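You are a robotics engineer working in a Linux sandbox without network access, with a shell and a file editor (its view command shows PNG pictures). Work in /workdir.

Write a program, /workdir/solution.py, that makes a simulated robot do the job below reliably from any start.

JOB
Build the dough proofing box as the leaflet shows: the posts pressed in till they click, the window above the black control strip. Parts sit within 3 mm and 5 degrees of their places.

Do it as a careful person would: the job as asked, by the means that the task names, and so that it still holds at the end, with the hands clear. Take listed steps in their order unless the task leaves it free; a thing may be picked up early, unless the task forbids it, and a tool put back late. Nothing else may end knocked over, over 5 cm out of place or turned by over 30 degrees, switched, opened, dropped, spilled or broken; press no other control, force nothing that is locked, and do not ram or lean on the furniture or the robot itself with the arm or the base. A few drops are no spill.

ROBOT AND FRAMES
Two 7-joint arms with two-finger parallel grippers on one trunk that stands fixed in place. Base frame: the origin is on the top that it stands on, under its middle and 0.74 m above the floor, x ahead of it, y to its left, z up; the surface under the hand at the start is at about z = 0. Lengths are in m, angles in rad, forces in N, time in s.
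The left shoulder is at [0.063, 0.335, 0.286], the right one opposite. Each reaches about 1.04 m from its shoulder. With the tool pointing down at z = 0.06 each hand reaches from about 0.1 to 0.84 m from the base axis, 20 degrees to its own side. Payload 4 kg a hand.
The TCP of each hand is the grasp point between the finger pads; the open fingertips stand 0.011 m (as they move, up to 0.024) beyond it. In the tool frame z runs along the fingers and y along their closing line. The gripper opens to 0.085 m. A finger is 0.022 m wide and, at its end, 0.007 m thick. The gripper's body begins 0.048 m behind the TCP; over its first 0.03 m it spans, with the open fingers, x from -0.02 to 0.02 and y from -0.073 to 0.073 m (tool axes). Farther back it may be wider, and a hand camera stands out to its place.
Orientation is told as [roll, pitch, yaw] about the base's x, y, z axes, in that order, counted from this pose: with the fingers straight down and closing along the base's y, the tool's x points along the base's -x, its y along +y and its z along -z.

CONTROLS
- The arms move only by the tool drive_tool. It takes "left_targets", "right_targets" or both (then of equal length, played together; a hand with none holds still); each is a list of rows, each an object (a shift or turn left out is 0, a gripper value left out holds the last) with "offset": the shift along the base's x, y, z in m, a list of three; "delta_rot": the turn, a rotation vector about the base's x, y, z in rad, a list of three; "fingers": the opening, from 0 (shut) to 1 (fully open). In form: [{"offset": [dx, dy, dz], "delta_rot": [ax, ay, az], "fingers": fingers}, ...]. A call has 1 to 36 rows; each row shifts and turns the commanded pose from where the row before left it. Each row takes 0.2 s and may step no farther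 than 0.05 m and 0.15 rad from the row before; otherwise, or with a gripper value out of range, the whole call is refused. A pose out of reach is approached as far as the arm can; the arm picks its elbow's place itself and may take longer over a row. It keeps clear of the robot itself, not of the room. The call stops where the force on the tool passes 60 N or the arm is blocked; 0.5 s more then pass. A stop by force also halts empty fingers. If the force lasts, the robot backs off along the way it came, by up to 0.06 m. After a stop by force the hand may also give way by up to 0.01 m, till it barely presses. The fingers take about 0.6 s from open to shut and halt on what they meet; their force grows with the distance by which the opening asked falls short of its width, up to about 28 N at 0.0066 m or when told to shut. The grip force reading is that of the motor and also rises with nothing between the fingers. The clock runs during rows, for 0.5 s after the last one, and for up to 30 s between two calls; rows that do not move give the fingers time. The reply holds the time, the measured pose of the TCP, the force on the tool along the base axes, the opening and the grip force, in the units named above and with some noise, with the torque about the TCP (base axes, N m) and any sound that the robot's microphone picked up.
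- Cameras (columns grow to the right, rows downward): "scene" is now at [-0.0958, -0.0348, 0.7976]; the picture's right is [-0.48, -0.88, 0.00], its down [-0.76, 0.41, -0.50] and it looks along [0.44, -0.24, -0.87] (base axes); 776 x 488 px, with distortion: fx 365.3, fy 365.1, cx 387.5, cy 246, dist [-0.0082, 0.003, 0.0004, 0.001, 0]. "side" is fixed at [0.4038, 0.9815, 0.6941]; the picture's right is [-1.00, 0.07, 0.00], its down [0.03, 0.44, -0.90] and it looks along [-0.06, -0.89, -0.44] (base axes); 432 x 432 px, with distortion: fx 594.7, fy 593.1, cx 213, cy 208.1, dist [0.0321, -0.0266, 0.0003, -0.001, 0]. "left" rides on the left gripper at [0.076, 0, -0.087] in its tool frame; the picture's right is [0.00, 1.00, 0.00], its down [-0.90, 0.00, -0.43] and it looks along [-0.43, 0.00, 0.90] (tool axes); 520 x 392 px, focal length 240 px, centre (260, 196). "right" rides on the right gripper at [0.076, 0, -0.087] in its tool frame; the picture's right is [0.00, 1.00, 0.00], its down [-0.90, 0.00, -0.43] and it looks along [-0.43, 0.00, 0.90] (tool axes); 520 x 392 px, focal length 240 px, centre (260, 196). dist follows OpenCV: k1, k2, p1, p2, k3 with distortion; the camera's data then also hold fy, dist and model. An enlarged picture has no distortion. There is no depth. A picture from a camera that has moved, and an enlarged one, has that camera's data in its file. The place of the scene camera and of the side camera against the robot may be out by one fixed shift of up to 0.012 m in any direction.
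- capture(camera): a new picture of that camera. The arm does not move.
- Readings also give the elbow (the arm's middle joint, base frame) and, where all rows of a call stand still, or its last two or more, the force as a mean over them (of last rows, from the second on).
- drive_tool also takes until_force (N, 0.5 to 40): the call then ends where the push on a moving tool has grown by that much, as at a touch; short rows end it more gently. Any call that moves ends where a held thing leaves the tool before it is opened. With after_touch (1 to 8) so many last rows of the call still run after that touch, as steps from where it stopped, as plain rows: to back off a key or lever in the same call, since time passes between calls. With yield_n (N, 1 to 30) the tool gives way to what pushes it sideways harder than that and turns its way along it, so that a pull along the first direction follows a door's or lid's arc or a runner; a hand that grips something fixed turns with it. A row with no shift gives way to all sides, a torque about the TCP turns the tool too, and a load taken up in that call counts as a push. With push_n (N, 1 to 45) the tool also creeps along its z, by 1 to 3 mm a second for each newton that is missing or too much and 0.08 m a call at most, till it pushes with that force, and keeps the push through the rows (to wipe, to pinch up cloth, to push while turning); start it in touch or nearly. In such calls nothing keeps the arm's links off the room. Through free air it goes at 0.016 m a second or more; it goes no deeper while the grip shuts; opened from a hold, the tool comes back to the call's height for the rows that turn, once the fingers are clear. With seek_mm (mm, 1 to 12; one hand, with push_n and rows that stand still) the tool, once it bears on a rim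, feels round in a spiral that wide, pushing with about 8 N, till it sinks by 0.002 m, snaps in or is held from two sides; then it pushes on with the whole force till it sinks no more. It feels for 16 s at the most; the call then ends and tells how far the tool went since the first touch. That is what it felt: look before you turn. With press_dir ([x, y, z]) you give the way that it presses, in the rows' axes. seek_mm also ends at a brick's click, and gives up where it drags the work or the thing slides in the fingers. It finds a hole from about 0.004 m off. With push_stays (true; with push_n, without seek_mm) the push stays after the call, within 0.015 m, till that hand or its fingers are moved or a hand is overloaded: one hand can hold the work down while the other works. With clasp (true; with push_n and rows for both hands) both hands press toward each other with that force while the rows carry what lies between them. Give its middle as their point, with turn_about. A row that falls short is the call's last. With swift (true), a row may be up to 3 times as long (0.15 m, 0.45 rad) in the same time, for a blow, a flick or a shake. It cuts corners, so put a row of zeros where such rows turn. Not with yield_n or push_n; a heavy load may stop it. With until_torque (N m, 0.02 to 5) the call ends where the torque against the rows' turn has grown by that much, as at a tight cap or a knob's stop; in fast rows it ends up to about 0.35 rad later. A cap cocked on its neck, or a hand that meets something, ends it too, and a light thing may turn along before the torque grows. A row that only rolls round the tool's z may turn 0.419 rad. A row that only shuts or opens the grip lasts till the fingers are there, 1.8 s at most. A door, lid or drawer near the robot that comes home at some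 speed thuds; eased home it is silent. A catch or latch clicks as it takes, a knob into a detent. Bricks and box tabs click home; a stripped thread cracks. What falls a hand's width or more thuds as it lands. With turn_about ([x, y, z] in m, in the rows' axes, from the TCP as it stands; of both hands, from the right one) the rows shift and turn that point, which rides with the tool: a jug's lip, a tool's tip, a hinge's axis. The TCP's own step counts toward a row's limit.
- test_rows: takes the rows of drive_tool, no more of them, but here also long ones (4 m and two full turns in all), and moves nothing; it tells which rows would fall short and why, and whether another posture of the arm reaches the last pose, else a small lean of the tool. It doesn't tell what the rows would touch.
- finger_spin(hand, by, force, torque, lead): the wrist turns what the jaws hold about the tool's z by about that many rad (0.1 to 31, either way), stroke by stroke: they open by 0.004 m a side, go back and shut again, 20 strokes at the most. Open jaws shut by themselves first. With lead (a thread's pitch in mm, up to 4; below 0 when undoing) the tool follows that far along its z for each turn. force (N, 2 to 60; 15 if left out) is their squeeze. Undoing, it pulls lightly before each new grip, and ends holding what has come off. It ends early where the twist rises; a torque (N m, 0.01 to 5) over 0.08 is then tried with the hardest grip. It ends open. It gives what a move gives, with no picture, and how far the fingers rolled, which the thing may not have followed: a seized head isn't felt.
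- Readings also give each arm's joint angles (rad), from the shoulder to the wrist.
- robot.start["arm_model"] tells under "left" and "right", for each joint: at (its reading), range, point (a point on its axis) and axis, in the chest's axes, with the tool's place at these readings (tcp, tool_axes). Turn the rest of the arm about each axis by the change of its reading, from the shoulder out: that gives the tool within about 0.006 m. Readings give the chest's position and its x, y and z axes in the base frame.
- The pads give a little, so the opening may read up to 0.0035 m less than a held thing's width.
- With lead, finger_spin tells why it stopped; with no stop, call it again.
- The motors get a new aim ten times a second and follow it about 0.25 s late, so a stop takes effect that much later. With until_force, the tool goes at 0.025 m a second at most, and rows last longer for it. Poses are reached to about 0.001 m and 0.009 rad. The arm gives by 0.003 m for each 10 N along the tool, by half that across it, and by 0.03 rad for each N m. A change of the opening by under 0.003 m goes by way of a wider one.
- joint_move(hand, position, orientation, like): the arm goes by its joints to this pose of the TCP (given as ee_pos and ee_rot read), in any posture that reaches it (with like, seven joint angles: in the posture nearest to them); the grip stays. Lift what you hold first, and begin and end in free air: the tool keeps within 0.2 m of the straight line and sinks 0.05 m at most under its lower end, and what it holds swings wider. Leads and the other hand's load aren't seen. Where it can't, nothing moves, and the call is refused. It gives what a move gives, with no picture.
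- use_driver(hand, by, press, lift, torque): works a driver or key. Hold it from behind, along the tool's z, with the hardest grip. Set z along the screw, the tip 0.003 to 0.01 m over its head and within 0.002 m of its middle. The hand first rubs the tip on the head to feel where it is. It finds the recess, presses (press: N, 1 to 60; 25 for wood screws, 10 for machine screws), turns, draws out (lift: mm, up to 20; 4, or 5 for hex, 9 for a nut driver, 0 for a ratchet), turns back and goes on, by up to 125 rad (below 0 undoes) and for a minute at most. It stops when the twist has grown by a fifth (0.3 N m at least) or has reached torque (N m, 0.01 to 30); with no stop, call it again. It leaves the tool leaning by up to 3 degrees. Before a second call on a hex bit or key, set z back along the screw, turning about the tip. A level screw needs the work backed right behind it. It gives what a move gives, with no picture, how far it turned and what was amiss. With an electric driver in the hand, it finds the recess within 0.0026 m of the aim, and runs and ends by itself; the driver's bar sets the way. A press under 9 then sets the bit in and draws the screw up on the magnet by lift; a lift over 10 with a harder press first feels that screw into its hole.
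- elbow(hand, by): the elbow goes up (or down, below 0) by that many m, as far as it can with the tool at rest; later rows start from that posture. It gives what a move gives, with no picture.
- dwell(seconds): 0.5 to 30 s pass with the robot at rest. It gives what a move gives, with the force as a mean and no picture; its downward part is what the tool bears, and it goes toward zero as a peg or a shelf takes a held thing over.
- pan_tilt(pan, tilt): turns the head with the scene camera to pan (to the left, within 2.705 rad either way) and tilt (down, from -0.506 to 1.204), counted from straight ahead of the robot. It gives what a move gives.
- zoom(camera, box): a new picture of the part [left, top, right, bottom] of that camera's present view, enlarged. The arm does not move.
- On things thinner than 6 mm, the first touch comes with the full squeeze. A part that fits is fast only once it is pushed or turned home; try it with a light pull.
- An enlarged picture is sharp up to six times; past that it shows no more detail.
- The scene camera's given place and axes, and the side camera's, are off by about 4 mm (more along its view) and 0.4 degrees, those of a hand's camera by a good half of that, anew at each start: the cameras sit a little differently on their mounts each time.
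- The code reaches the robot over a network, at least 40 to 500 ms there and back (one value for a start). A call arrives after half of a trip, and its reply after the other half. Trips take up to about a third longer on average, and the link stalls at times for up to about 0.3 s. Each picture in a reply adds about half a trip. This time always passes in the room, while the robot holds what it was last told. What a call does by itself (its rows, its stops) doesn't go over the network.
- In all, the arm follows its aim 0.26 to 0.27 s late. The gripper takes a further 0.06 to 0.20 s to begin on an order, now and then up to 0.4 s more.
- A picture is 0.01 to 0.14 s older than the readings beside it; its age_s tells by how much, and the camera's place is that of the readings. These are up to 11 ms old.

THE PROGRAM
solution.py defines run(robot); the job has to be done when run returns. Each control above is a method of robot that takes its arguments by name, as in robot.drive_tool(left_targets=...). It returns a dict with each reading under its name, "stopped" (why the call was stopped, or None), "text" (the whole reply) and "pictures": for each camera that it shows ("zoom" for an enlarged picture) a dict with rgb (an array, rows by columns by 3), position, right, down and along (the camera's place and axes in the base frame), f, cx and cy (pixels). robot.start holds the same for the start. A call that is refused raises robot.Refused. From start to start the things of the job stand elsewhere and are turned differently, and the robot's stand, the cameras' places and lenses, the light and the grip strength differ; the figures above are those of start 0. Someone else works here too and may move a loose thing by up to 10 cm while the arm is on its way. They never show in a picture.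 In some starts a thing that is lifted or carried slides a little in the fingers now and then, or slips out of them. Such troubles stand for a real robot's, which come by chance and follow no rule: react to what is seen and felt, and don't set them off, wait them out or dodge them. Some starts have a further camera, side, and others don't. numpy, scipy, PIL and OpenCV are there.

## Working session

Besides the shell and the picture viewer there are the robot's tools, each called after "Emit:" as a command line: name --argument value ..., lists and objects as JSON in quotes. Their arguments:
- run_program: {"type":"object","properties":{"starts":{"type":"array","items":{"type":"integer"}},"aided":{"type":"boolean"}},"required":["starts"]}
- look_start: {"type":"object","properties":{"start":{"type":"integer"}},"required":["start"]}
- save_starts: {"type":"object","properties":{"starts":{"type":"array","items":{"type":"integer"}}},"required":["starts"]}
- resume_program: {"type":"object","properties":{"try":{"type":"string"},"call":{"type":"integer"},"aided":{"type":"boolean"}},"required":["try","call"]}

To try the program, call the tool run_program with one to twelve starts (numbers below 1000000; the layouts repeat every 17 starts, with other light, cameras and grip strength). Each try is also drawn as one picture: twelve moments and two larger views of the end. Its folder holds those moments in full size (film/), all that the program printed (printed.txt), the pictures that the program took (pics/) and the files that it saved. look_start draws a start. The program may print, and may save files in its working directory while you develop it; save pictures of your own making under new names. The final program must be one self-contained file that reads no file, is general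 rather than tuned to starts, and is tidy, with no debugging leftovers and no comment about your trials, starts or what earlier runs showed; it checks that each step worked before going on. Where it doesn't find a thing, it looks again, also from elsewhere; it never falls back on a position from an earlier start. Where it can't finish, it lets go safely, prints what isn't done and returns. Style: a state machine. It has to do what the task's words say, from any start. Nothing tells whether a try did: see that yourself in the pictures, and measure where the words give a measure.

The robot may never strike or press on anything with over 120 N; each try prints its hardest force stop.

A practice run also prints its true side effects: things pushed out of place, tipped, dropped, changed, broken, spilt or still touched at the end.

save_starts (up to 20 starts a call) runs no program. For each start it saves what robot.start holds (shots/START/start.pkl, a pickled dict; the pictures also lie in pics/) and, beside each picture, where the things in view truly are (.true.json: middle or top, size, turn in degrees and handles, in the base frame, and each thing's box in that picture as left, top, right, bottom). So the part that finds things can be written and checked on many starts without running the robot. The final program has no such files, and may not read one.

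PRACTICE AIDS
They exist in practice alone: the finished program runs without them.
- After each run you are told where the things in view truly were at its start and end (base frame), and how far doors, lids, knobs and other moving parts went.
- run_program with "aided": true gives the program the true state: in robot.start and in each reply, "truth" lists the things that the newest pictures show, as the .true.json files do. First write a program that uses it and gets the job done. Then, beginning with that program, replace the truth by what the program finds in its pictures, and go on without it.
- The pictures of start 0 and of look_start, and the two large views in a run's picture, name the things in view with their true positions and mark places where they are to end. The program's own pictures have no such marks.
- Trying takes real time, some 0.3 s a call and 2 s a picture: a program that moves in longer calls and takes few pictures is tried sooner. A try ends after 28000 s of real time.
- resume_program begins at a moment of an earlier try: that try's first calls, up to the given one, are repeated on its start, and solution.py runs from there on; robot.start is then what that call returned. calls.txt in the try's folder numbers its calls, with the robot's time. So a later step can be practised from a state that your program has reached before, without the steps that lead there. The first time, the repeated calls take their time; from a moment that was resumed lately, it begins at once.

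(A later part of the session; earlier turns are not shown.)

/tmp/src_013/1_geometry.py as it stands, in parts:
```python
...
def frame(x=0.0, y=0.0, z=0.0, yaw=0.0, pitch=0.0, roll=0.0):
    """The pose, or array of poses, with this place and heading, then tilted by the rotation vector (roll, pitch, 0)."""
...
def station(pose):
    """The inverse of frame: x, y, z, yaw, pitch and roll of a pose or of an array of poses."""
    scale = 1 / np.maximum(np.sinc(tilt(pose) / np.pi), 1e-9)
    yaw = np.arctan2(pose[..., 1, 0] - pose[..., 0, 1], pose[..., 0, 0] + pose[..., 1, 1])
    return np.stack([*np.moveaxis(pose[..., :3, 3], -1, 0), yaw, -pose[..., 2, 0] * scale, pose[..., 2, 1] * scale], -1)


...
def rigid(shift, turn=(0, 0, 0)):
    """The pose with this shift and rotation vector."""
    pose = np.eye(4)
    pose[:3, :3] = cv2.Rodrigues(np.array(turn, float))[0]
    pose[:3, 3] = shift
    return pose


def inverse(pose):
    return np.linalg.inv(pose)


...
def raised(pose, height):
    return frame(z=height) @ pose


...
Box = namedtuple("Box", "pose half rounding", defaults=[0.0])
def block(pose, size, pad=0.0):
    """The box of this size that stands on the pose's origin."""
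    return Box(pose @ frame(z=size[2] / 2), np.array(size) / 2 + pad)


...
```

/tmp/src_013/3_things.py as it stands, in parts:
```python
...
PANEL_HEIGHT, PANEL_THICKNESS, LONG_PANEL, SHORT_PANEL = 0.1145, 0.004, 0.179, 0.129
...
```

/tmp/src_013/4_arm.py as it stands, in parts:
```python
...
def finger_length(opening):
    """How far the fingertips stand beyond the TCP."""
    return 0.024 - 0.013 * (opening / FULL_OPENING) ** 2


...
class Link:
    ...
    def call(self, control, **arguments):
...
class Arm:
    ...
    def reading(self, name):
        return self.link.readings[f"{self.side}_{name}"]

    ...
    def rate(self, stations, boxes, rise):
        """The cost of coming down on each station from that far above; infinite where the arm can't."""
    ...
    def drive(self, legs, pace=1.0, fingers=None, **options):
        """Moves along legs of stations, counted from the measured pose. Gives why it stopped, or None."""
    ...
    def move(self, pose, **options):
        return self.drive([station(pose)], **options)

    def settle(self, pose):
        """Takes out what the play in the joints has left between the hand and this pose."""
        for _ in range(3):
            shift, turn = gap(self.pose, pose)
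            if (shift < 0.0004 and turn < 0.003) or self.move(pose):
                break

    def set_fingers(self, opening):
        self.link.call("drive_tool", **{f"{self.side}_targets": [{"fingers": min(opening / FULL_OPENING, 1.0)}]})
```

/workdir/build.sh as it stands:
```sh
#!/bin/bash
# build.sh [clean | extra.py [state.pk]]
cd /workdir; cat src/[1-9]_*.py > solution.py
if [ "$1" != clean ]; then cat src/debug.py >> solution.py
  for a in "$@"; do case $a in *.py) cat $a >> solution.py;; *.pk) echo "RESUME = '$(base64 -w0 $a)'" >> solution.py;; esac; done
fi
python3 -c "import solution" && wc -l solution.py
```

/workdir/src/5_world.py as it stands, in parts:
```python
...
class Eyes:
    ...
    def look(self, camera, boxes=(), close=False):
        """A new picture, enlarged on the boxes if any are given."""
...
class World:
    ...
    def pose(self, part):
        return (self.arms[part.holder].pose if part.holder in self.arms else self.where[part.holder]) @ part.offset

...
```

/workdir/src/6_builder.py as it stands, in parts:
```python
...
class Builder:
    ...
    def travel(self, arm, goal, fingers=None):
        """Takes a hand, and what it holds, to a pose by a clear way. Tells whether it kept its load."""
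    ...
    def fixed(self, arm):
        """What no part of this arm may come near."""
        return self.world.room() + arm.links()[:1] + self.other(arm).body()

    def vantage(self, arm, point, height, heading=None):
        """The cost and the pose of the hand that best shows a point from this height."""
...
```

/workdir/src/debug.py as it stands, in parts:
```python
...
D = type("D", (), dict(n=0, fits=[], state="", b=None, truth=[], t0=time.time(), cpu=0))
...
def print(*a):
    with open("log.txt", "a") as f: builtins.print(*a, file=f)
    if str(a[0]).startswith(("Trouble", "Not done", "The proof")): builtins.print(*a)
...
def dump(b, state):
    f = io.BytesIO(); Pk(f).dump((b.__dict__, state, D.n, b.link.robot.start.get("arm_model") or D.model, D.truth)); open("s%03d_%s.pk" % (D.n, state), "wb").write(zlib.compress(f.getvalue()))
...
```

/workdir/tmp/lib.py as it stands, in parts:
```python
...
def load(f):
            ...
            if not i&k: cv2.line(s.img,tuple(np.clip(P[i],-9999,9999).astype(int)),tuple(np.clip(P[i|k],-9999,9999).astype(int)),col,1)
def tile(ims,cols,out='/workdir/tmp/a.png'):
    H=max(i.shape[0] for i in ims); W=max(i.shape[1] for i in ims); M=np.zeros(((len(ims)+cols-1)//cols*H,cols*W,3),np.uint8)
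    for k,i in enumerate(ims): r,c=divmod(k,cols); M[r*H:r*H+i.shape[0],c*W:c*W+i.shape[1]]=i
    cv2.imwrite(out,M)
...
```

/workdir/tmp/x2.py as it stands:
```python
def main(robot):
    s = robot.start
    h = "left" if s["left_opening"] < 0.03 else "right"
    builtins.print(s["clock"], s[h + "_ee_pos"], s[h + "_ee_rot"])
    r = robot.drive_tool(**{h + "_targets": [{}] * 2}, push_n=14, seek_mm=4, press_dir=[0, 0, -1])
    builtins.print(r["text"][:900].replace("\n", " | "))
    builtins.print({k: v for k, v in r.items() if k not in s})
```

```bash
cd /workdir; cat > tmp/x1.py <<'E'
def main(robot, b):
    w = b.world; st = b.choose
    while st.__name__ != "carry": st = st()
    arm, part = b.arm, b.part
    place = frame(0.54, -0.44, 0, 0)
    place = min((place @ frame(yaw=y) for y in (np.pi / 2, -np.pi / 2)), key=lambda p: arm.rate(station(p @ inverse(part.offset))[None], b.fixed(arm), 0.1)[0])
    b.travel(arm, raised(place @ inverse(part.offset), 0.02))
    arm.move(raised(arm.pose, -0.03), pace=0.1, until_force=3)
    foot = w.pose(part); turn = frame(*foot[:3, 3]) @ rigid((0, 0, 0), (0, -0.7, 0)) @ inverse(frame(*foot[:3, 3]))
    arm.move(raised(turn @ arm.pose, 0.002), pace=0.5)
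    arm.set_fingers(0.085); arm.move(arm.pose @ frame(z=0.08), pace=0.5)
    part.holder = "none"
    b.travel(arm, b.vantage(arm, place[:3, 3], 0.3)[1]); b.eyes.look(arm.side)
    builtins.print([t for t in D.truth if "short" in t["name"]]); dump(b, "experiment")
E
./build.sh tmp/x1.py runs/013_start52/s213_choose.pk
```

```text
1711 solution.py
```

Emit:
resume_program --try "013_start52" --call 213 --aided true

```text
start 52: the program ran to its end; ended at 460 s after 23 calls; force stops 0; side effects: none; picture: runs/016_start52/film.png
truly, at the start (base frame, m): proofer base middle [0.314, -0.047, 0.02], turned 127.0 degrees; water pan middle [0.313, -0.541, 0.008], turned -102.0 degrees; slatted rack middle [0.553, -0.348, 0.015], turned -136.0 degrees; proofer lid middle [0.27, -0.321, 0.019], turned 7.0 degrees; clear window panel middle [0.205, 0.246, 0.065], turned -90.0 degrees; short side panel middle [0.247, 0.246, 0.065], turned -90.0 degrees; short side panel middle [0.289, 0.246, 0.065], turned -90.0 degrees; long back panel middle [0.331, 0.245, 0.065], turned -90.0 degrees; corner post middle [0.428, 0.32, 0.076], turned -75.0 degrees; corner post middle [0.442, 0.267, 0.076], turned -75.0 degrees; corner post middle [0.456, 0.213, 0.076], turned -75.0 degrees; corner post middle [0.471, 0.16, 0.076], turned -75.0 degrees; post stand middle [0.449, 0.24, 0.013], turned -75.0 degrees; leaflet middle [0.644, -0.007, 0.133], turned -92.0 degrees; crank knob middle [0.469, 0.45, 0.021], turned 90.0 degrees; panel stand middle [0.268, 0.246, 0.015], turned -90.0 degrees
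truly, at the end (base frame, m): proofer base middle [0.314, -0.047, 0.02], turned 127.0 degrees; water pan middle [0.314, -0.047, 0.042], turned -53.0 degrees; slatted rack middle [0.314, -0.046, 0.049], turned -53.0 degrees; proofer lid middle [0.27, -0.321, 0.019], turned 7.0 degrees; clear window panel middle [0.204, 0.246, 0.065], turned -90.0 degrees; short side panel middle [0.246, 0.246, 0.065], turned -90.0 degrees; short side panel middle [0.499, -0.441, 0.002], turned 91.0 degrees; long back panel middle [0.258, -0.09, 0.091], turned -53.0 degrees; corner post middle [0.201, -0.013, 0.082], turned -53.0 degrees; corner post middle [0.315, -0.165, 0.082], turned -53.0 degrees; corner post middle [0.313, 0.071, 0.082], turned -53.0 degrees; corner post middle [0.427, -0.081, 0.082], turned -143.0 degrees; cone burr middle [0.269, 0.63, 0.012], turned -90.0 degrees; grind spacer middle [0.269, 0.705, 0.005], turned -90.0 degrees; ring burr middle [0.279, 0.54, 0.01], turned -90.0 degrees; bearing bush middle [0.359, 0.685, 0.016], turned -90.0 degrees
[{'name': 'short side panel', 'centre': [0.246, 0.246, 0.065], 'size': [0.129, 0.004, 0.114], 'yaw': -90.0, 'tilt': 0, 'foot_top_z': [0.008, 0.122]}, {'name': 'short side panel', 'centre': [0.499, -0.441, 0.002], 'size': [0.129, 0.004, 0.114], 'yaw': 91.0, 'tilt': 90, 'foot_top_z': [0.0, 0.004]}]
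```

```bash
cd /workdir; ls runs/016_start52/*.pk; tail -2 runs/016_start52/calls.txt; cat > tmp/xc.py <<'E'
def say(*a): builtins.print(*a)
def tr(b, name="short", tag="", pic=True):
    if pic: b.eyes.look("scene", [block(frame(*b.arm.pose[:2, 3]), (0.22, 0.22, 0.15))])
    t = min([t for t in D.truth if name in t["name"]] or [None], key=lambda t: np.linalg.norm(np.array(t["centre"]) - b.arm.pose[:3, 3]) if t else 0)
    a = b.arm
    say(tag, t and (t["centre"], t["yaw"], t["tilt"], t["foot_top_z"]), "| hand", np.round(station(a.pose), 4), "op", a.reading("opening"), "F", b.link.readings.get(a.side + "_mean force", a.reading("wrist_force")), b.link.readings.get("stopped"))
    return t
def rx(a): return rigid((0, 0, 0), (a, 0, 0))
E
cat tmp/xc.py > tmp/x2.py; cat >> tmp/x2.py <<'E'
def main(robot, b):
    arm = b.arm; L = PANEL_HEIGHT
    c = frame(0.499, -0.441, 0, np.radians(91 - 180))
    op = 0.07
    flip = min((frame(yaw=y) for y in (0, np.pi)), key=lambda f: arm.rate(station(raised(c @ f, 0.03))[None], b.fixed(arm), 0.1)[0])
    b.travel(arm, raised(c @ flip, 0.05), op)
    arm.move(raised(c @ flip, 0.01), until_force=2); tr(b, tag="touch")
    arm.move(raised(arm.pose, 0), push_n=6); tr(b, tag="push")
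    arm.move(frame(0, 0.02) @ arm.pose @ frame(yaw=0.2), push_n=6, pace=0.2); tr(b, tag="drag")
    arm.move(frame(0, -0.02) @ arm.pose @ frame(yaw=-0.2), push_n=6, pace=0.2); tr(b, tag="back")
    arm.move(raised(arm.pose, 0.02)); t = tr(b, tag="up")
    H = frame(*t["centre"][:2], 0, np.radians(t["yaw"] - 180)) @ frame(0, -L / 2)
    op = 0.08
    hold = frame(0, L + 0.004 - op / 2, 0.004 - 0.00135 + finger_length(op)) @ rx(-0.0027 / op) @ flip
    arm.move(raised(H @ hold, 0.006), fingers=op); arm.settle(raised(H @ hold, 0.004))
    arm.move(raised(H @ hold, -0.004), until_force=2, pace=0.05); tr(b, tag="touch %.4f" % (H @ hold)[2, 3])
    arm.move(arm.pose, push_n=6); tr(b, tag="push")
    for o in (0.075, 0.07, 0.066):
        b.link.call("drive_tool", right_targets=[{"fingers": o / 0.085}, {}, {}, {}], push_n=6); tr(b, tag="close")
    last = 0
    for th in (10, 30, 45, 60):
        d = np.radians(th - last); last = th; p = arm.pose
        arm.drive([np.array([station(H @ rx(a) @ inverse(H) @ p) for a in np.linspace(0, d, 6)[1:]])], pace=0.4, push_n=6, press_dir=[0, 0, -1]); tr(b, tag="th %d" % th)
    dump(b, "experiment")
E
./build.sh tmp/x2.py runs/016_start52/s236_experiment.pk
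```

```text
runs/016_start52/s213_choose.pk
runs/016_start52/s236_experiment.pk
235 459.2 s drive_tool
236 459.4 s capture
1729 solution.py
```

Emit:
resume_program --try "016_start52" --call 236 --aided true

```text
start 52: the program ran to its end; ended at 500 s after 33 calls; force stops 0; side effects: none; picture: runs/017_start52/film.png
truly, at the start (base frame, m): proofer base middle [0.314, -0.047, 0.02], turned 127.0 degrees; water pan middle [0.313, -0.541, 0.008], turned -102.0 degrees; slatted rack middle [0.553, -0.348, 0.015], turned -136.0 degrees; proofer lid middle [0.27, -0.321, 0.019], turned 7.0 degrees; clear window panel middle [0.205, 0.246, 0.065], turned -90.0 degrees; short side panel middle [0.247, 0.246, 0.065], turned -90.0 degrees; short side panel middle [0.289, 0.246, 0.065], turned -90.0 degrees; long back panel middle [0.331, 0.245, 0.065], turned -90.0 degrees; corner post middle [0.428, 0.32, 0.076], turned -75.0 degrees; corner post middle [0.442, 0.267, 0.076], turned -75.0 degrees; corner post middle [0.456, 0.213, 0.076], turned -75.0 degrees; corner post middle [0.471, 0.16, 0.076], turned -75.0 degrees; post stand middle [0.449, 0.24, 0.013], turned -75.0 degrees; leaflet middle [0.644, -0.007, 0.133], turned -92.0 degrees; crank knob middle [0.469, 0.45, 0.021], turned 90.0 degrees; panel stand middle [0.268, 0.246, 0.015], turned -90.0 degrees
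truly, at the end (base frame, m): proofer base middle [0.314, -0.047, 0.02], turned 127.0 degrees; water pan middle [0.314, -0.047, 0.042], turned -53.0 degrees; slatted rack middle [0.314, -0.046, 0.049], turned -53.0 degrees; proofer lid middle [0.27, -0.321, 0.019], turned 7.0 degrees; clear window panel middle [0.204, 0.246, 0.065], turned -90.0 degrees; short side panel middle [0.246, 0.246, 0.065], turned -90.0 degrees; short side panel middle [0.496, -0.44, 0.002], turned 90.0 degrees; long back panel middle [0.258, -0.09, 0.091], turned -53.0 degrees; corner post middle [0.201, -0.013, 0.082], turned -53.0 degrees; corner post middle [0.315, -0.165, 0.082], turned -53.0 degrees; corner post middle [0.313, 0.071, 0.082], turned -53.0 degrees; corner post middle [0.427, -0.081, 0.082], turned -143.0 degrees; cone burr middle [0.269, 0.63, 0.012], turned -90.0 degrees; grind spacer middle [0.269, 0.705, 0.005], turned -90.0 degrees; ring burr middle [0.279, 0.54, 0.01], turned -90.0 degrees; bearing bush middle [0.359, 0.685, 0.016], turned -90.0 degrees
 was asked; the commanded pose now lies on the row's line, as far along as the tool got
push ([0.499, -0.441, 0.002], 91.0, 90, [0.0, 0.004]) | hand [ 0.4998 -0.442   0.0199 -1.5536  0.002   0.    ] op 0.0708 F [-0.93, 0.21, 4.55] None
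drag ([0.499, -0.424, 0.002], 98.0, 90, [0.0, 0.004]) | hand [ 0.5003 -0.4222  0.02   -1.3556 -0.      0.    ] op 0.0708 F [0.4, -1.3, 6.2] None
back ([0.499, -0.441, 0.002], 90.0, 90, [0.0, 0.004]) | hand [ 0.4998 -0.441   0.02   -1.5496  0.002   0.002 ] op 0.0708 F [0.1, 1.4, 5.6] None
up ([0.499, -0.441, 0.002], 90.0, 90, [0.0, 0.004]) | hand [ 0.499  -0.4418  0.0361 -1.5516  0.002   0.004 ] op 0.0704 F [-0.3, -0.4, -0.2] None
touch 0.0151 ([0.499, -0.441, 0.002], 90.0, 90, [0.0, 0.004]) | hand [ 0.5202 -0.4414  0.0153 -1.5747 -0.005  -0.035 ] op 0.0806 F [0.5, 0.5, 0.2] stopped in row 4 (right hand): the force on the tool changed by as much as was asked; the commanded pose now lies on the row's line, as far along as the tool got
push ([0.499, -0.441, 0.002], 90.0, 90, [0.0, 0.004]) | hand [ 0.5208 -0.4413  0.0144 -1.5746 -0.002  -0.042 ] op 0.0814 F [-0.93, 0.33, 5.02] None
close ([0.492, -0.44, 0.002], 90.0, 90, [0.0, 0.004]) | hand [ 0.5222 -0.442   0.0188 -1.5746 -0.002  -0.045 ] op 0.0751 F [1.74, 0.14, 10.92] stopped in row 4 (right hand): the held thing left the tool; the commanded pose is now the measured one
close ([0.492, -0.44, 0.002], 90.0, 90, [0.0, 0.004]) | hand [ 0.5223 -0.4421  0.018  -1.5756 -0.002  -0.047 ] op 0.0709 F [-0.48, 0.33, 6.12] None
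close ([0.496, -0.441, 0.002], 90.0, 90, [0.0, 0.004]) | hand [ 0.5234 -0.4427  0.0194 -1.5756 -0.002  -0.047 ] op 0.0663 F [-0.09, -0.99, 6.29] None
th 10 ([0.496, -0.441, 0.002], 90.0, 90, [0.0, 0.004]) | hand [ 0.5175 -0.4422  0.0246 -1.5724 -0.003   0.126 ] op 0.0663 F [-0.5, -0.2, 5.0] None
th 30 ([0.495, -0.44, 0.002], 90.0, 90, [0.0, 0.004]) | hand [ 0.5038 -0.4421  0.0315 -1.5766  0.      0.476 ] op 0.0668 F [-1.5, 1.3, 3.0] None
th 45 ([0.496, -0.44, 0.002], 90.0, 90, [0.0, 0.004]) | hand [ 0.4964 -0.4413  0.0364 -1.5679 -0.0022  0.701 ] op 0.0662 F [-0.7, 0.6, 2.4] stopped in row 7 (right hand): the arm was blocked (upper arm on something outside); the commanded pose is now the measured one
th 60 ([0.496, -0.44, 0.002], 90.0, 90, [0.0, 0.004]) | hand [ 0.5013 -0.4427  0.0497 -1.5463 -0.0397  0.7566] op 0.0655 F [-0.1, 0.3, 0.4] stopped in row 3 (right hand): the arm was blocked (upper arm on something outside); the commanded pose is now the measured one
```

```bash
cd /workdir; ls runs/017_start52/pics | tr '\n' ' '; cat > tmp/pm.py <<'E'
import sys,glob,cv2,numpy as np
fs=sorted(glob.glob('/workdir/runs/%s*/pics/*.png'%sys.argv[1])); fs=[fs[i] for i in eval(sys.argv[2])] if len(sys.argv)>2 else fs
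k=float(sys.argv[3]) if len(sys.argv)>3 else 0.6; cols=int(sys.argv[4]) if len(sys.argv)>4 else 3
ims=[]
for f in fs:
    i=cv2.resize(cv2.imread(f),None,fx=k,fy=k,interpolation=cv2.INTER_AREA); cv2.putText(i,f.split('/')[-1][:-4],(3,14),0,0.5,(0,0,255),1); ims.append(i)
H=max(i.shape[0] for i in ims); W=max(i.shape[1] for i in ims); M=np.zeros(((len(ims)+cols-1)//cols*H,cols*W,3),np.uint8)
for k,i in enumerate(ims): r,c=divmod(k,cols); M[r*H:r*H+i.shape[0],c*W:c*W+i.shape[1]]=i
cv2.imwrite('/workdir/tmp/a.png',M)
E
python3 tmp/pm.py 017 "[-9,-7,-5,-4,-2,-1]"; python3 - <<'E'
import pickle,glob
for f in sorted(glob.glob('/workdir/runs/017*/v*.pkl'))[-5:]: r=pickle.load(open(f,'rb'))['readings']; print(r['right_joint angles'],r['right_elbow'])
E
```

```text
279_right.json 279_right.png 282_zoom.json 282_zoom.png 284_zoom.json 284_zoom.png 287_zoom.json 287_zoom.png 289_zoom.json 289_zoom.png 291_zoom.json 291_zoom.png 297_zoom.json 297_zoom.png 299_zoom.json 299_zoom.png 301_zoom.json 301_zoom.png 303_zoom.json 303_zoom.png 305_zoom.json 305_zoom.png 307_zoom.json 307_zoom.png 310_zoom.json 310_zoom.png 312_zoom.json 312_zoom.png 314_zoom.json 314_zoom.png [-0.035, 0.812, 0.312, 1.705, -0.323, 0.723, -1.066] [0.3681, -0.3444, 0.5737]
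[-0.12, 0.717, 0.208, 1.908, -0.403, 0.435, -0.942] [0.3361, -0.3678, 0.6017]
[-0.681, 0.733, -0.443, 2.267, -0.405, -0.281, -0.752] [0.2748, -0.5129, 0.6021]
[-0.895, 0.913, -0.625, 2.456, -0.133, -0.738, -0.81] [0.2621, -0.5921, 0.5462]
[-0.897, 0.911, -0.63, 2.485, -0.101, -0.822, -0.805] [0.2621, -0.5921, 0.5462]
```

View /workdir/tmp/a.png

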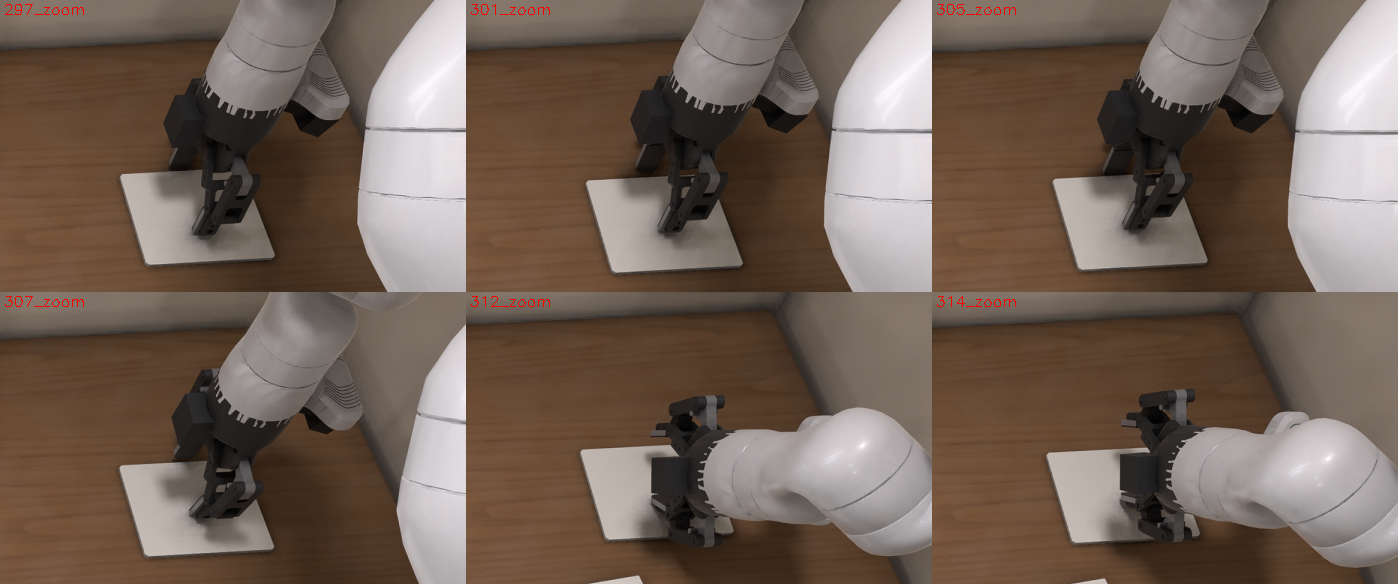

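```bash
cd /workdir; cat tmp/xc.py > tmp/x2.py; cat >> tmp/x2.py <<'E'
def main(robot, b):
    arm = b.arm; L = SHORT_PANEL
    H = frame(0.499, -0.441, 0, np.radians(181)) @ frame(0, -L / 2)
    op = 0.083
    hold = frame(0, L + 0.002 - op / 2, 0.004 - 0.0007 + finger_length(op)) @ rx(-0.017)
    hold = min((hold @ frame(yaw=y) for y in (0, np.pi)), key=lambda f: arm.rate(station(raised(H @ f, 0.03))[None], b.fixed(arm), 0.1)[0])
    b.travel(arm, raised(H @ hold, 0.03), op)
    arm.move(raised(H @ hold, 0.006)); arm.settle(raised(H @ hold, 0.004))
    arm.move(raised(H @ hold, -0.004), until_force=2, pace=0.05); tr(b, tag="touch %.4f" % (H @ hold)[2, 3], pic=False)
    for o in (0.079, 0.075, 0.071):
        b.link.call("drive_tool", right_targets=[{"fingers": o / 0.085}, {}, {}, {}], push_n=5); tr(b, tag="close %.1f" % arm.reading("grasp_force"))
    last = 0
    for th in (10, 30, 45, 60):
        d = np.radians(th - last); last = th; p = arm.pose
        arm.drive([np.array([station(H @ rx(a) @ inverse(H) @ p) for a in np.linspace(0, d, 6)[1:]])], pace=0.4, push_n=5, press_dir=[0, 0, -1]); t = tr(b, tag="th %d" % th)
        if t and t["tilt"] == 90: break
    dump(b, "experiment")
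E
sed -i 's/b.link.readings.get("stopped"))/str(b.link.readings.get("stopped"))[24:60])/' tmp/xc.py tmp/x2.py
./build.sh tmp/x2.py runs/016_start52/s236_experiment.pk
```

```text
1722 solution.py
```

Emit:
resume_program --try "016_start52" --call 236 --aided true

```text
start 52: the program ran to its end; ended at 480 s after 14 calls; force stops 0; side effects: none; picture: runs/018_start52/film.png
truly, at the start (base frame, m): proofer base middle [0.314, -0.047, 0.02], turned 127.0 degrees; water pan middle [0.313, -0.541, 0.008], turned -102.0 degrees; slatted rack middle [0.553, -0.348, 0.015], turned -136.0 degrees; proofer lid middle [0.27, -0.321, 0.019], turned 7.0 degrees; clear window panel middle [0.205, 0.246, 0.065], turned -90.0 degrees; short side panel middle [0.247, 0.246, 0.065], turned -90.0 degrees; short side panel middle [0.289, 0.246, 0.065], turned -90.0 degrees; long back panel middle [0.331, 0.245, 0.065], turned -90.0 degrees; corner post middle [0.428, 0.32, 0.076], turned -75.0 degrees; corner post middle [0.442, 0.267, 0.076], turned -75.0 degrees; corner post middle [0.456, 0.213, 0.076], turned -75.0 degrees; corner post middle [0.471, 0.16, 0.076], turned -75.0 degrees; post stand middle [0.449, 0.24, 0.013], turned -75.0 degrees; leaflet middle [0.644, -0.007, 0.133], turned -92.0 degrees; crank knob middle [0.469, 0.45, 0.021], turned 90.0 degrees; panel stand middle [0.268, 0.246, 0.015], turned -90.0 degrees
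truly, at the end (base frame, m): proofer base middle [0.314, -0.047, 0.02], turned 127.0 degrees; water pan middle [0.314, -0.047, 0.042], turned -53.0 degrees; slatted rack middle [0.314, -0.046, 0.049], turned -53.0 degrees; proofer lid middle [0.27, -0.321, 0.019], turned 7.0 degrees; clear window panel middle [0.204, 0.246, 0.065], turned -90.0 degrees; short side panel middle [0.246, 0.246, 0.065], turned -90.0 degrees; short side panel middle [0.5, -0.437, 0.002], turned 91.0 degrees; long back panel middle [0.258, -0.09, 0.091], turned -53.0 degrees; corner post middle [0.201, -0.013, 0.082], turned -53.0 degrees; corner post middle [0.315, -0.165, 0.082], turned -53.0 degrees; corner post middle [0.313, 0.071, 0.082], turned -53.0 degrees; corner post middle [0.427, -0.081, 0.082], turned -143.0 degrees; cone burr middle [0.269, 0.63, 0.012], turned -90.0 degrees; grind spacer middle [0.269, 0.705, 0.005], turned -90.0 degrees; ring burr middle [0.279, 0.54, 0.01], turned -90.0 degrees; bearing bush middle [0.359, 0.685, 0.016], turned -90.0 degrees
touch 0.0149 ([0.499, -0.441, 0.002], 91.0, 90, [0.0, 0.004]) | hand [ 0.4995 -0.4661  0.0138  0.0176  0.004   0.019 ] op 0.0854 F [-0.2, -0.3, 0.4] hand): the force on the tool changed
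close 3.1 ([0.501, -0.44, 0.002], 91.0, 90, [0.0, 0.004]) | hand [ 0.5005 -0.4651  0.0159  0.0186  0.002   0.024 ] op 0.0796 F [0.17, 0.59, 4.64] 
close 3.4 ([0.501, -0.438, 0.002], 91.0, 90, [0.0, 0.004]) | hand [ 0.5008 -0.4668  0.0181  0.0196 -0.002   0.026 ] op 0.0724 F [0.77, -0.65, 6.0] 
close 5.1 ([0.501, -0.438, 0.002], 91.0, 90, [0.0, 0.004]) | hand [ 0.5009 -0.4668  0.0188  0.0176 -0.003   0.026 ] op 0.071 F [0.05, -0.88, 5.33] 
th 10 ([0.5, -0.437, 0.002], 91.0, 90, [0.0, 0.004]) | hand [ 0.4998 -0.4654  0.0199  0.0176  0.003  -0.01  ] op 0.0738 F [-1.1, -1.4, -0.1] hand): the held thing left the tool;
```

```bash
cd /workdir; cat tmp/xc.py > tmp/x2.py; cat >> tmp/x2.py <<'E'
def main(robot, b):
    arm = b.arm; L = SHORT_PANEL
    H = frame(0.499, -0.441, 0, np.radians(181)) @ frame(0, -L / 2)
    op = 0.085
    hold = frame(0, L + 0.002 - op / 2, 0.004 - 0.0007 + finger_length(op)) @ rx(-0.015)
    hold = min((hold @ frame(yaw=y) for y in (0, np.pi)), key=lambda f: arm.rate(station(raised(H @ f, 0.03))[None], b.fixed(arm), 0.1)[0])
    b.travel(arm, raised(H @ hold, 0.03), op)
    arm.move(raised(H @ hold, 0.006)); arm.settle(raised(H @ hold, 0.004))
    arm.move(raised(H @ hold, -0.004), until_force=2, pace=0.05); tr(b, tag="touch %.4f" % (H @ hold)[2, 3], pic=False)
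    for o, n in ((0.08, 5), (0.075, 5), (0.071, 10), (0.067, 10), (0.063, 10)):
        b.link.call("drive_tool", right_targets=[{"fingers": o / 0.085}, {}, {}, {}], push_n=n); tr(b, tag="close %.1f %s" % (arm.reading("grasp_force"), arm.reading("torque")))
    last = 0
    for th in (2, 5, 10, 30, 45, 60):
        d = np.radians(th - last); last = th; p = arm.pose
        arm.drive([np.array([station(H @ rx(a) @ inverse(H) @ p) for a in np.linspace(0, d, 6)[1:]])], pace=0.1 if th < 11 else 0.3, push_n=10, press_dir=[0, 0, -1]); t = tr(b, tag="th %d %.1f %s" % (th, arm.reading("grasp_force"), arm.reading("torque")))
        if t and t["tilt"] == 90 and th > 3: break
    dump(b, "experiment")
E
./build.sh tmp/x2.py runs/016_start52/s236_experiment.pk
```

```text
1722 solution.py
```

Emit:
resume_program --try "016_start52" --call 236 --aided true

```text
start 52: the program ran to its end; ended at 486 s after 19 calls; force stops 0; side effects: proof side1 is still touched; picture: runs/019_start52/film.png
truly, at the start (base frame, m): proofer base middle [0.314, -0.047, 0.02], turned 127.0 degrees; water pan middle [0.313, -0.541, 0.008], turned -102.0 degrees; slatted rack middle [0.553, -0.348, 0.015], turned -136.0 degrees; proofer lid middle [0.27, -0.321, 0.019], turned 7.0 degrees; clear window panel middle [0.205, 0.246, 0.065], turned -90.0 degrees; short side panel middle [0.247, 0.246, 0.065], turned -90.0 degrees; short side panel middle [0.289, 0.246, 0.065], turned -90.0 degrees; long back panel middle [0.331, 0.245, 0.065], turned -90.0 degrees; corner post middle [0.428, 0.32, 0.076], turned -75.0 degrees; corner post middle [0.442, 0.267, 0.076], turned -75.0 degrees; corner post middle [0.456, 0.213, 0.076], turned -75.0 degrees; corner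 post middle [0.471, 0.16, 0.076], turned -75.0 degrees; post stand middle [0.449, 0.24, 0.013], turned -75.0 degrees; leaflet middle [0.644, -0.007, 0.133], turned -92.0 degrees; crank knob middle [0.469, 0.45, 0.021], turned 90.0 degrees; panel stand middle [0.268, 0.246, 0.015], turned -90.0 degrees
truly, at the end (base frame, m): proofer base middle [0.314, -0.047, 0.02], turned 127.0 degrees; water pan middle [0.314, -0.047, 0.042], turned -53.0 degrees; slatted rack middle [0.314, -0.046, 0.049], turned -53.0 degrees; proofer lid middle [0.27, -0.321, 0.019], turned 7.0 degrees; clear window panel middle [0.204, 0.246, 0.065], turned -90.0 degrees; short side panel middle [0.246, 0.246, 0.065], turned -90.0 degrees; short side panel middle [0.498, -0.431, 0.002], turned 91.0 degrees; long back panel middle [0.258, -0.09, 0.091], turned -53.0 degrees; corner post middle [0.201, -0.013, 0.082], turned -53.0 degrees; corner post middle [0.315, -0.165, 0.082], turned -53.0 degrees; corner post middle [0.313, 0.071, 0.082], turned -53.0 degrees; corner post middle [0.427, -0.081, 0.082], turned -143.0 degrees; cone burr middle [0.269, 0.63, 0.012], turned -90.0 degrees; grind spacer middle [0.269, 0.705, 0.005], turned -90.0 degrees; ring burr middle [0.279, 0.54, 0.01], turned -90.0 degrees; bearing bush middle [0.359, 0.685, 0.016], turned -90.0 degrees
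touch 0.0143 ([0.499, -0.441, 0.002], 91.0, 90, [0.0, 0.004]) | hand [ 0.4993 -0.4652  0.0141  0.0176 -0.002   0.018 ] op 0.0854 F [0.3, -0.6, 0.5] hand): the force on the tool changed
close 0.0 [0.02, 0.0, 0.0] ([0.498, -0.431, 0.002], 91.0, 90, [0.0, 0.004]) | hand [ 0.5017 -0.4663  0.0183  0.0177 -0.008   0.024 ] op 0.0805 F [-0.32, -0.53, 11.05] hand): the held thing left the tool;
close 2.1 [0.23, 0.07, 0.06] ([0.498, -0.431, 0.002], 91.0, 90, [0.0, 0.004]) | hand [ 0.5018 -0.4659  0.0171  0.0197 -0.007   0.03  ] op 0.0761 F [-1.8, 0.12, 5.02] 
close 4.1 [0.44, 0.17, 0.06] ([0.498, -0.432, 0.002], 91.0, 90, [0.0, 0.004]) | hand [ 0.5027 -0.4653  0.018   0.0227 -0.005   0.033 ] op 0.0721 F [-2.29, 1.43, 10.72] 
close 4.3 [0.44, 0.12, -0.01] ([0.5, -0.435, 0.002], 91.0, 90, [0.0, 0.004]) | hand [ 0.5042 -0.466   0.0191  0.0137 -0.008   0.035 ] op 0.0679 F [-0.32, -0.05, 10.19] 
close 6.8 [0.53, 0.11, -0.05] ([0.5, -0.433, 0.002], 91.0, 90, [0.0, 0.004]) | hand [ 0.5042 -0.4675  0.0211  0.0128 -0.012   0.039 ] op 0.062 F [1.13, -1.66, 10.68] 
th 2 0.0 [0.03, 0.03, 0.01] ([0.498, -0.431, 0.002], 91.0, 90, [0.0, 0.004]) | hand [ 0.5045 -0.4651  0.0225  0.0156 -0.01    0.002 ] op 0.066 F [0.6, 0.3, 0.5] hand): the held thing left the tool;
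th 5 3.2 [0.32, 0.14, 0.01] ([0.498, -0.431, 0.002], 91.0, 90, [0.0, 0.004]) | hand [ 0.505  -0.4633  0.0228  0.0203 -0.012  -0.042 ] op 0.0641 F [-1.6, 2.6, 9.4]
```

```bash
cd /workdir; cat tmp/xc.py > tmp/x2.py; cat >> tmp/x2.py <<'E'
def main(robot, b):
    arm = b.arm
    for name, c in (("panel", frame(0.499, -0.441, 0.004)), ("table", frame(0.50, -0.30, 0))):
        b.travel(arm, raised(c, 0.05), 0.04)
        arm.move(raised(c, 0.01), until_force=2); arm.move(arm.pose, push_n=10); b.link.call("dwell", seconds=0.5); tr(b, tag=name, pic=False)
        s = 1
        for f in (3, 4, 5, 6.5, 8, 10, 13):
            p = arm.pose; st = arm.move(frame(0.012 * s) @ p, until_force=f, pace=0.05); say(f, bool(st), arm.reading("wrist_force"), (arm.pose - p)[:3, 3])
            arm.move(raised(p, 0.006)); arm.move(p, push_n=10)
            if not st: break
        tr(b, tag="end"); arm.move(raised(arm.pose, 0.03))
E
./build.sh tmp/x2.py runs/016_start52/s236_experiment.pk
```

```text
1716 solution.py
```

Emit:
resume_program --try "016_start52" --call 236 --aided true

```text
start 52: the program ran to its end; ended at 529 s after 45 calls; force stops 0; side effects: none; picture: runs/020_start52/film.png
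truly, at the start (base frame, m): proofer base middle [0.314, -0.047, 0.02], turned 127.0 degrees; water pan middle [0.313, -0.541, 0.008], turned -102.0 degrees; slatted rack middle [0.553, -0.348, 0.015], turned -136.0 degrees; proofer lid middle [0.27, -0.321, 0.019], turned 7.0 degrees; clear window panel middle [0.205, 0.246, 0.065], turned -90.0 degrees; short side panel middle [0.247, 0.246, 0.065], turned -90.0 degrees; short side panel middle [0.289, 0.246, 0.065], turned -90.0 degrees; long back panel middle [0.331, 0.245, 0.065], turned -90.0 degrees; corner post middle [0.428, 0.32, 0.076], turned -75.0 degrees; corner post middle [0.442, 0.267, 0.076], turned -75.0 degrees; corner post middle [0.456, 0.213, 0.076], turned -75.0 degrees; corner post middle [0.471, 0.16, 0.076], turned -75.0 degrees; post stand middle [0.449, 0.24, 0.013], turned -75.0 degrees; leaflet middle [0.644, -0.007, 0.133], turned -92.0 degrees; crank knob middle [0.469, 0.45, 0.021], turned 90.0 degrees; panel stand middle [0.268, 0.246, 0.015], turned -90.0 degrees
truly, at the end (base frame, m): proofer base middle [0.314, -0.047, 0.02], turned 127.0 degrees; water pan middle [0.314, -0.047, 0.042], turned -53.0 degrees; slatted rack middle [0.314, -0.046, 0.049], turned -53.0 degrees; proofer lid middle [0.27, -0.321, 0.019], turned 7.0 degrees; clear window panel middle [0.204, 0.246, 0.065], turned -90.0 degrees; short side panel middle [0.246, 0.246, 0.065], turned -90.0 degrees; short side panel middle [0.515, -0.444, 0.002], turned 91.0 degrees; long back panel middle [0.258, -0.09, 0.091], turned -53.0 degrees; corner post middle [0.201, -0.013, 0.082], turned -53.0 degrees; corner post middle [0.315, -0.165, 0.082], turned -53.0 degrees; corner post middle [0.313, 0.071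, 0.082], turned -53.0 degrees; corner post middle [0.427, -0.081, 0.082], turned -143.0 degrees; leaflet middle [0.644, -0.007, 0.133], turned -92.0 degrees; cone burr middle [0.269, 0.63, 0.012], turned -90.0 degrees; grind spacer middle [0.269, 0.705, 0.005], turned -90.0 degrees; ring burr middle [0.279, 0.54, 0.01], turned -90.0 degrees
panel ([0.499, -0.441, 0.002], 91.0, 90, [0.0, 0.004]) | hand [ 0.4999 -0.4421  0.0263 -0.0004 -0.      0.    ] op 0.0404 F [-2.2, 0.47, 12.06] 
3 True [0.4, -0.1, 0.8] [ 0.0037 -0.0008 -0.0001]
4 True [-1.1, 0.2, 1.4] [ 0.0043 -0.0008  0.0002]
5 True [-0.9, 0.9, 2.1] [ 0.0045 -0.0005  0.0005]
6.5 False [-1.9, 0.2, 16.5] [ 0.0134 -0.0011  0.0001]
end ([0.515, -0.444, 0.002], 91.0, 90, [0.0, 0.004]) | hand [ 0.5023 -0.4425  0.0264  0.0004 -0.002   0.    ] op 0.0404 F [-1.6, 0.7, 9.5] 
table ([0.515, -0.444, 0.002], 91.0, 90, [0.0, 0.004]) | hand [ 0.4996 -0.2991  0.0224  0.0016  0.003  -0.    ] op 0.0403 F [-3.16, -0.28, 10.69] 
3 True [-0.1, 0.1, 1.4] [0.0003 0.     0.0001]
4 True [0.3, 0.3, 1.4] [-0.0003  0.0003  0.0002]
5 True [-1.4, 0.1, 2.1] [-0.0002  0.0002  0.0002]
6.5 True [-1.0, 0.5, 2.0] [0.0001 0.0001 0.0003]
8 True [0.4, 0.4, 2.7] [0.0002 0.0001 0.0004]
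10 True [-1.8, 0.4, 2.6] [-0.0002  0.0001  0.0003]
13 True [-0.3, -0.4, 1.5] [ 0.0031 -0.0002  0.0001]
end ([0.515, -0.444, 0.002], 91.0, 90, [0.0, 0.004]) | hand [ 0.5004 -0.3011  0.0223 -0.0016 -0.004   0.002 ] op 0.0407 F [-4.3, -1.5, 17.6]
```

```bash
cd /workdir; cat tmp/xc.py > tmp/x2.py; cat >> tmp/x2.py <<'E'
def main(robot, b):
    arm = b.arm
    C = frame(0.499, -0.441, 0, np.radians(91)) @ frame(SHORT_PANEL / 2, PANEL_HEIGHT / 2, 0, np.pi / 4)   # x out along the bisector
    w = 0.06; op = w + 0.008
    hold = C @ frame(-w / 2 + 0.011, 0, finger_length(op), np.pi)
    say(arm.rate(station(raised(hold, 0.0))[None], b.fixed(arm), 0.1))
    b.travel(arm, raised(hold, 0.03), op)
    arm.move(raised(hold, 0.006)); arm.settle(raised(hold, 0.004))
    arm.move(raised(hold, -0.004), until_force=2, pace=0.05); tr(b, tag="touch %.4f" % hold[2, 3], pic=False)
    arm.settle(raised(arm.pose, 0.0022)); tr(b, tag="up", pic=False)
    tips = lambda: b.eyes.look("right", [Box(arm.pose @ frame(z=-0.01), np.array([0.02, 0.05, 0.015]))], True)
    tips()
    arm.set_fingers(0); tr(b, tag="shut %s" % arm.reading("grasp_force")); tips()
    arm.move(raised(arm.pose, 0.03), pace=0.2); tr(b, tag="lift"); tips()
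    for k in range(2): b.link.call("dwell", seconds=10); tr(b, tag="dwell")
    arm.move(raised(arm.pose, 0.1), pace=0.6); tr(b, tag="lift")
    arm.move(frame(0.0, 0.1) @ arm.pose @ frame(pitch=0.8), pace=0.6); tr(b, tag="tilt"); tips()
    dump(b, "experiment")
E
./build.sh tmp/x2.py runs/016_start52/s236_experiment.pk
```

```text
1723 solution.py
```

Emit:
resume_program --try "016_start52" --call 236 --aided true

```text
start 52: the program ran to its end; ended at 512 s after 25 calls; force stops 0; side effects: none; picture: runs/021_start52/film.png
truly, at the start (base frame, m): proofer base middle [0.314, -0.047, 0.02], turned 127.0 degrees; water pan middle [0.313, -0.541, 0.008], turned -102.0 degrees; slatted rack middle [0.553, -0.348, 0.015], turned -136.0 degrees; proofer lid middle [0.27, -0.321, 0.019], turned 7.0 degrees; clear window panel middle [0.205, 0.246, 0.065], turned -90.0 degrees; short side panel middle [0.247, 0.246, 0.065], turned -90.0 degrees; short side panel middle [0.289, 0.246, 0.065], turned -90.0 degrees; long back panel middle [0.331, 0.245, 0.065], turned -90.0 degrees; corner post middle [0.428, 0.32, 0.076], turned -75.0 degrees; corner post middle [0.442, 0.267, 0.076], turned -75.0 degrees; corner post middle [0.456, 0.213, 0.076], turned -75.0 degrees; corner post middle [0.471, 0.16, 0.076], turned -75.0 degrees; post stand middle [0.449, 0.24, 0.013], turned -75.0 degrees; leaflet middle [0.644, -0.007, 0.133], turned -92.0 degrees; crank knob middle [0.469, 0.45, 0.021], turned 90.0 degrees; panel stand middle [0.268, 0.246, 0.015], turned -90.0 degrees
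truly, at the end (base frame, m): proofer base middle [0.314, -0.047, 0.02], turned 127.0 degrees; water pan middle [0.314, -0.047, 0.042], turned -53.0 degrees; slatted rack middle [0.314, -0.046, 0.049], turned -53.0 degrees; proofer lid middle [0.27, -0.321, 0.019], turned 7.0 degrees; clear window panel middle [0.204, 0.246, 0.065], turned -90.0 degrees; short side panel middle [0.246, 0.246, 0.065], turned -90.0 degrees; short side panel middle [0.523, -0.468, 0.002], turned 89.0 degrees; long back panel middle [0.258, -0.09, 0.091], turned -53.0 degrees; corner post middle [0.201, -0.013, 0.082], turned -53.0 degrees; corner post middle [0.315, -0.165, 0.082], turned -53.0 degrees; corner post middle [0.313, 0.071, 0.082], turned -53.0 degrees; corner post middle [0.427, -0.081, 0.082], turned -143.0 degrees; leaflet middle [0.644, -0.007, 0.133], turned -92.0 degrees; cone burr middle [0.269, 0.63, 0.012], turned -90.0 degrees; grind spacer middle [0.269, 0.705, 0.005], turned -90.0 degrees; ring burr middle [0.279, 0.54, 0.01], turned -90.0 degrees
[0.0373]
touch 0.0157 ([0.499, -0.441, 0.002], 91.0, 90, [0.0, 0.004]) | hand [ 0.4542 -0.391   0.0167 -0.7756 -0.      0.    ] op 0.0684 F [0.0, -0.9, 0.7] hand): the force on the tool changed
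up ([0.499, -0.441, 0.002], 91.0, 90, [0.0, 0.004]) | hand [ 0.4544 -0.3908  0.0186 -0.7756 -0.      0.    ] op 0.0684 F [0.1, 0.4, -0.3] 
shut 20.4 ([0.523, -0.468, 0.002], 89.0, 90, [0.0, 0.004]) | hand [ 0.454  -0.3935  0.024  -0.7806  0.002  -0.    ] op 0.0 F [-2.9, -2.86, 10.67] 
lift ([0.523, -0.468, 0.002], 89.0, 90, [0.0, 0.004]) | hand [ 0.4533 -0.3902  0.0487 -0.7766  0.005  -0.    ] op 0.0 F [-0.3, -0.1, 0.6] 
dwell ([0.523, -0.468, 0.002], 89.0, 90, [0.0, 0.004]) | hand [ 0.4532 -0.3902  0.0486 -0.7766  0.005  -0.    ] op 0.0 F [0.04, 0.02, 0.01] 
dwell ([0.523, -0.468, 0.002], 89.0, 90, [0.0, 0.004]) | hand [ 0.4532 -0.3903  0.0486 -0.7766  0.005  -0.    ] op 0.0 F [-0.05, 0.01, -0.02] 
lift ([0.523, -0.468, 0.002], 89.0, 90, [0.0, 0.004]) | hand [ 0.4533 -0.3904  0.1485 -0.7766  0.005  -0.    ] op 0.0 F [-0.7, 1.1, 0.0] 
tilt ([0.523, -0.468, 0.002], 89.0, 90, [0.0, 0.004]) | hand [ 0.4544 -0.2902  0.1488 -0.7753  0.806  -0.0023] op 0.0 F [0.1, 0.3, -0.3]
```

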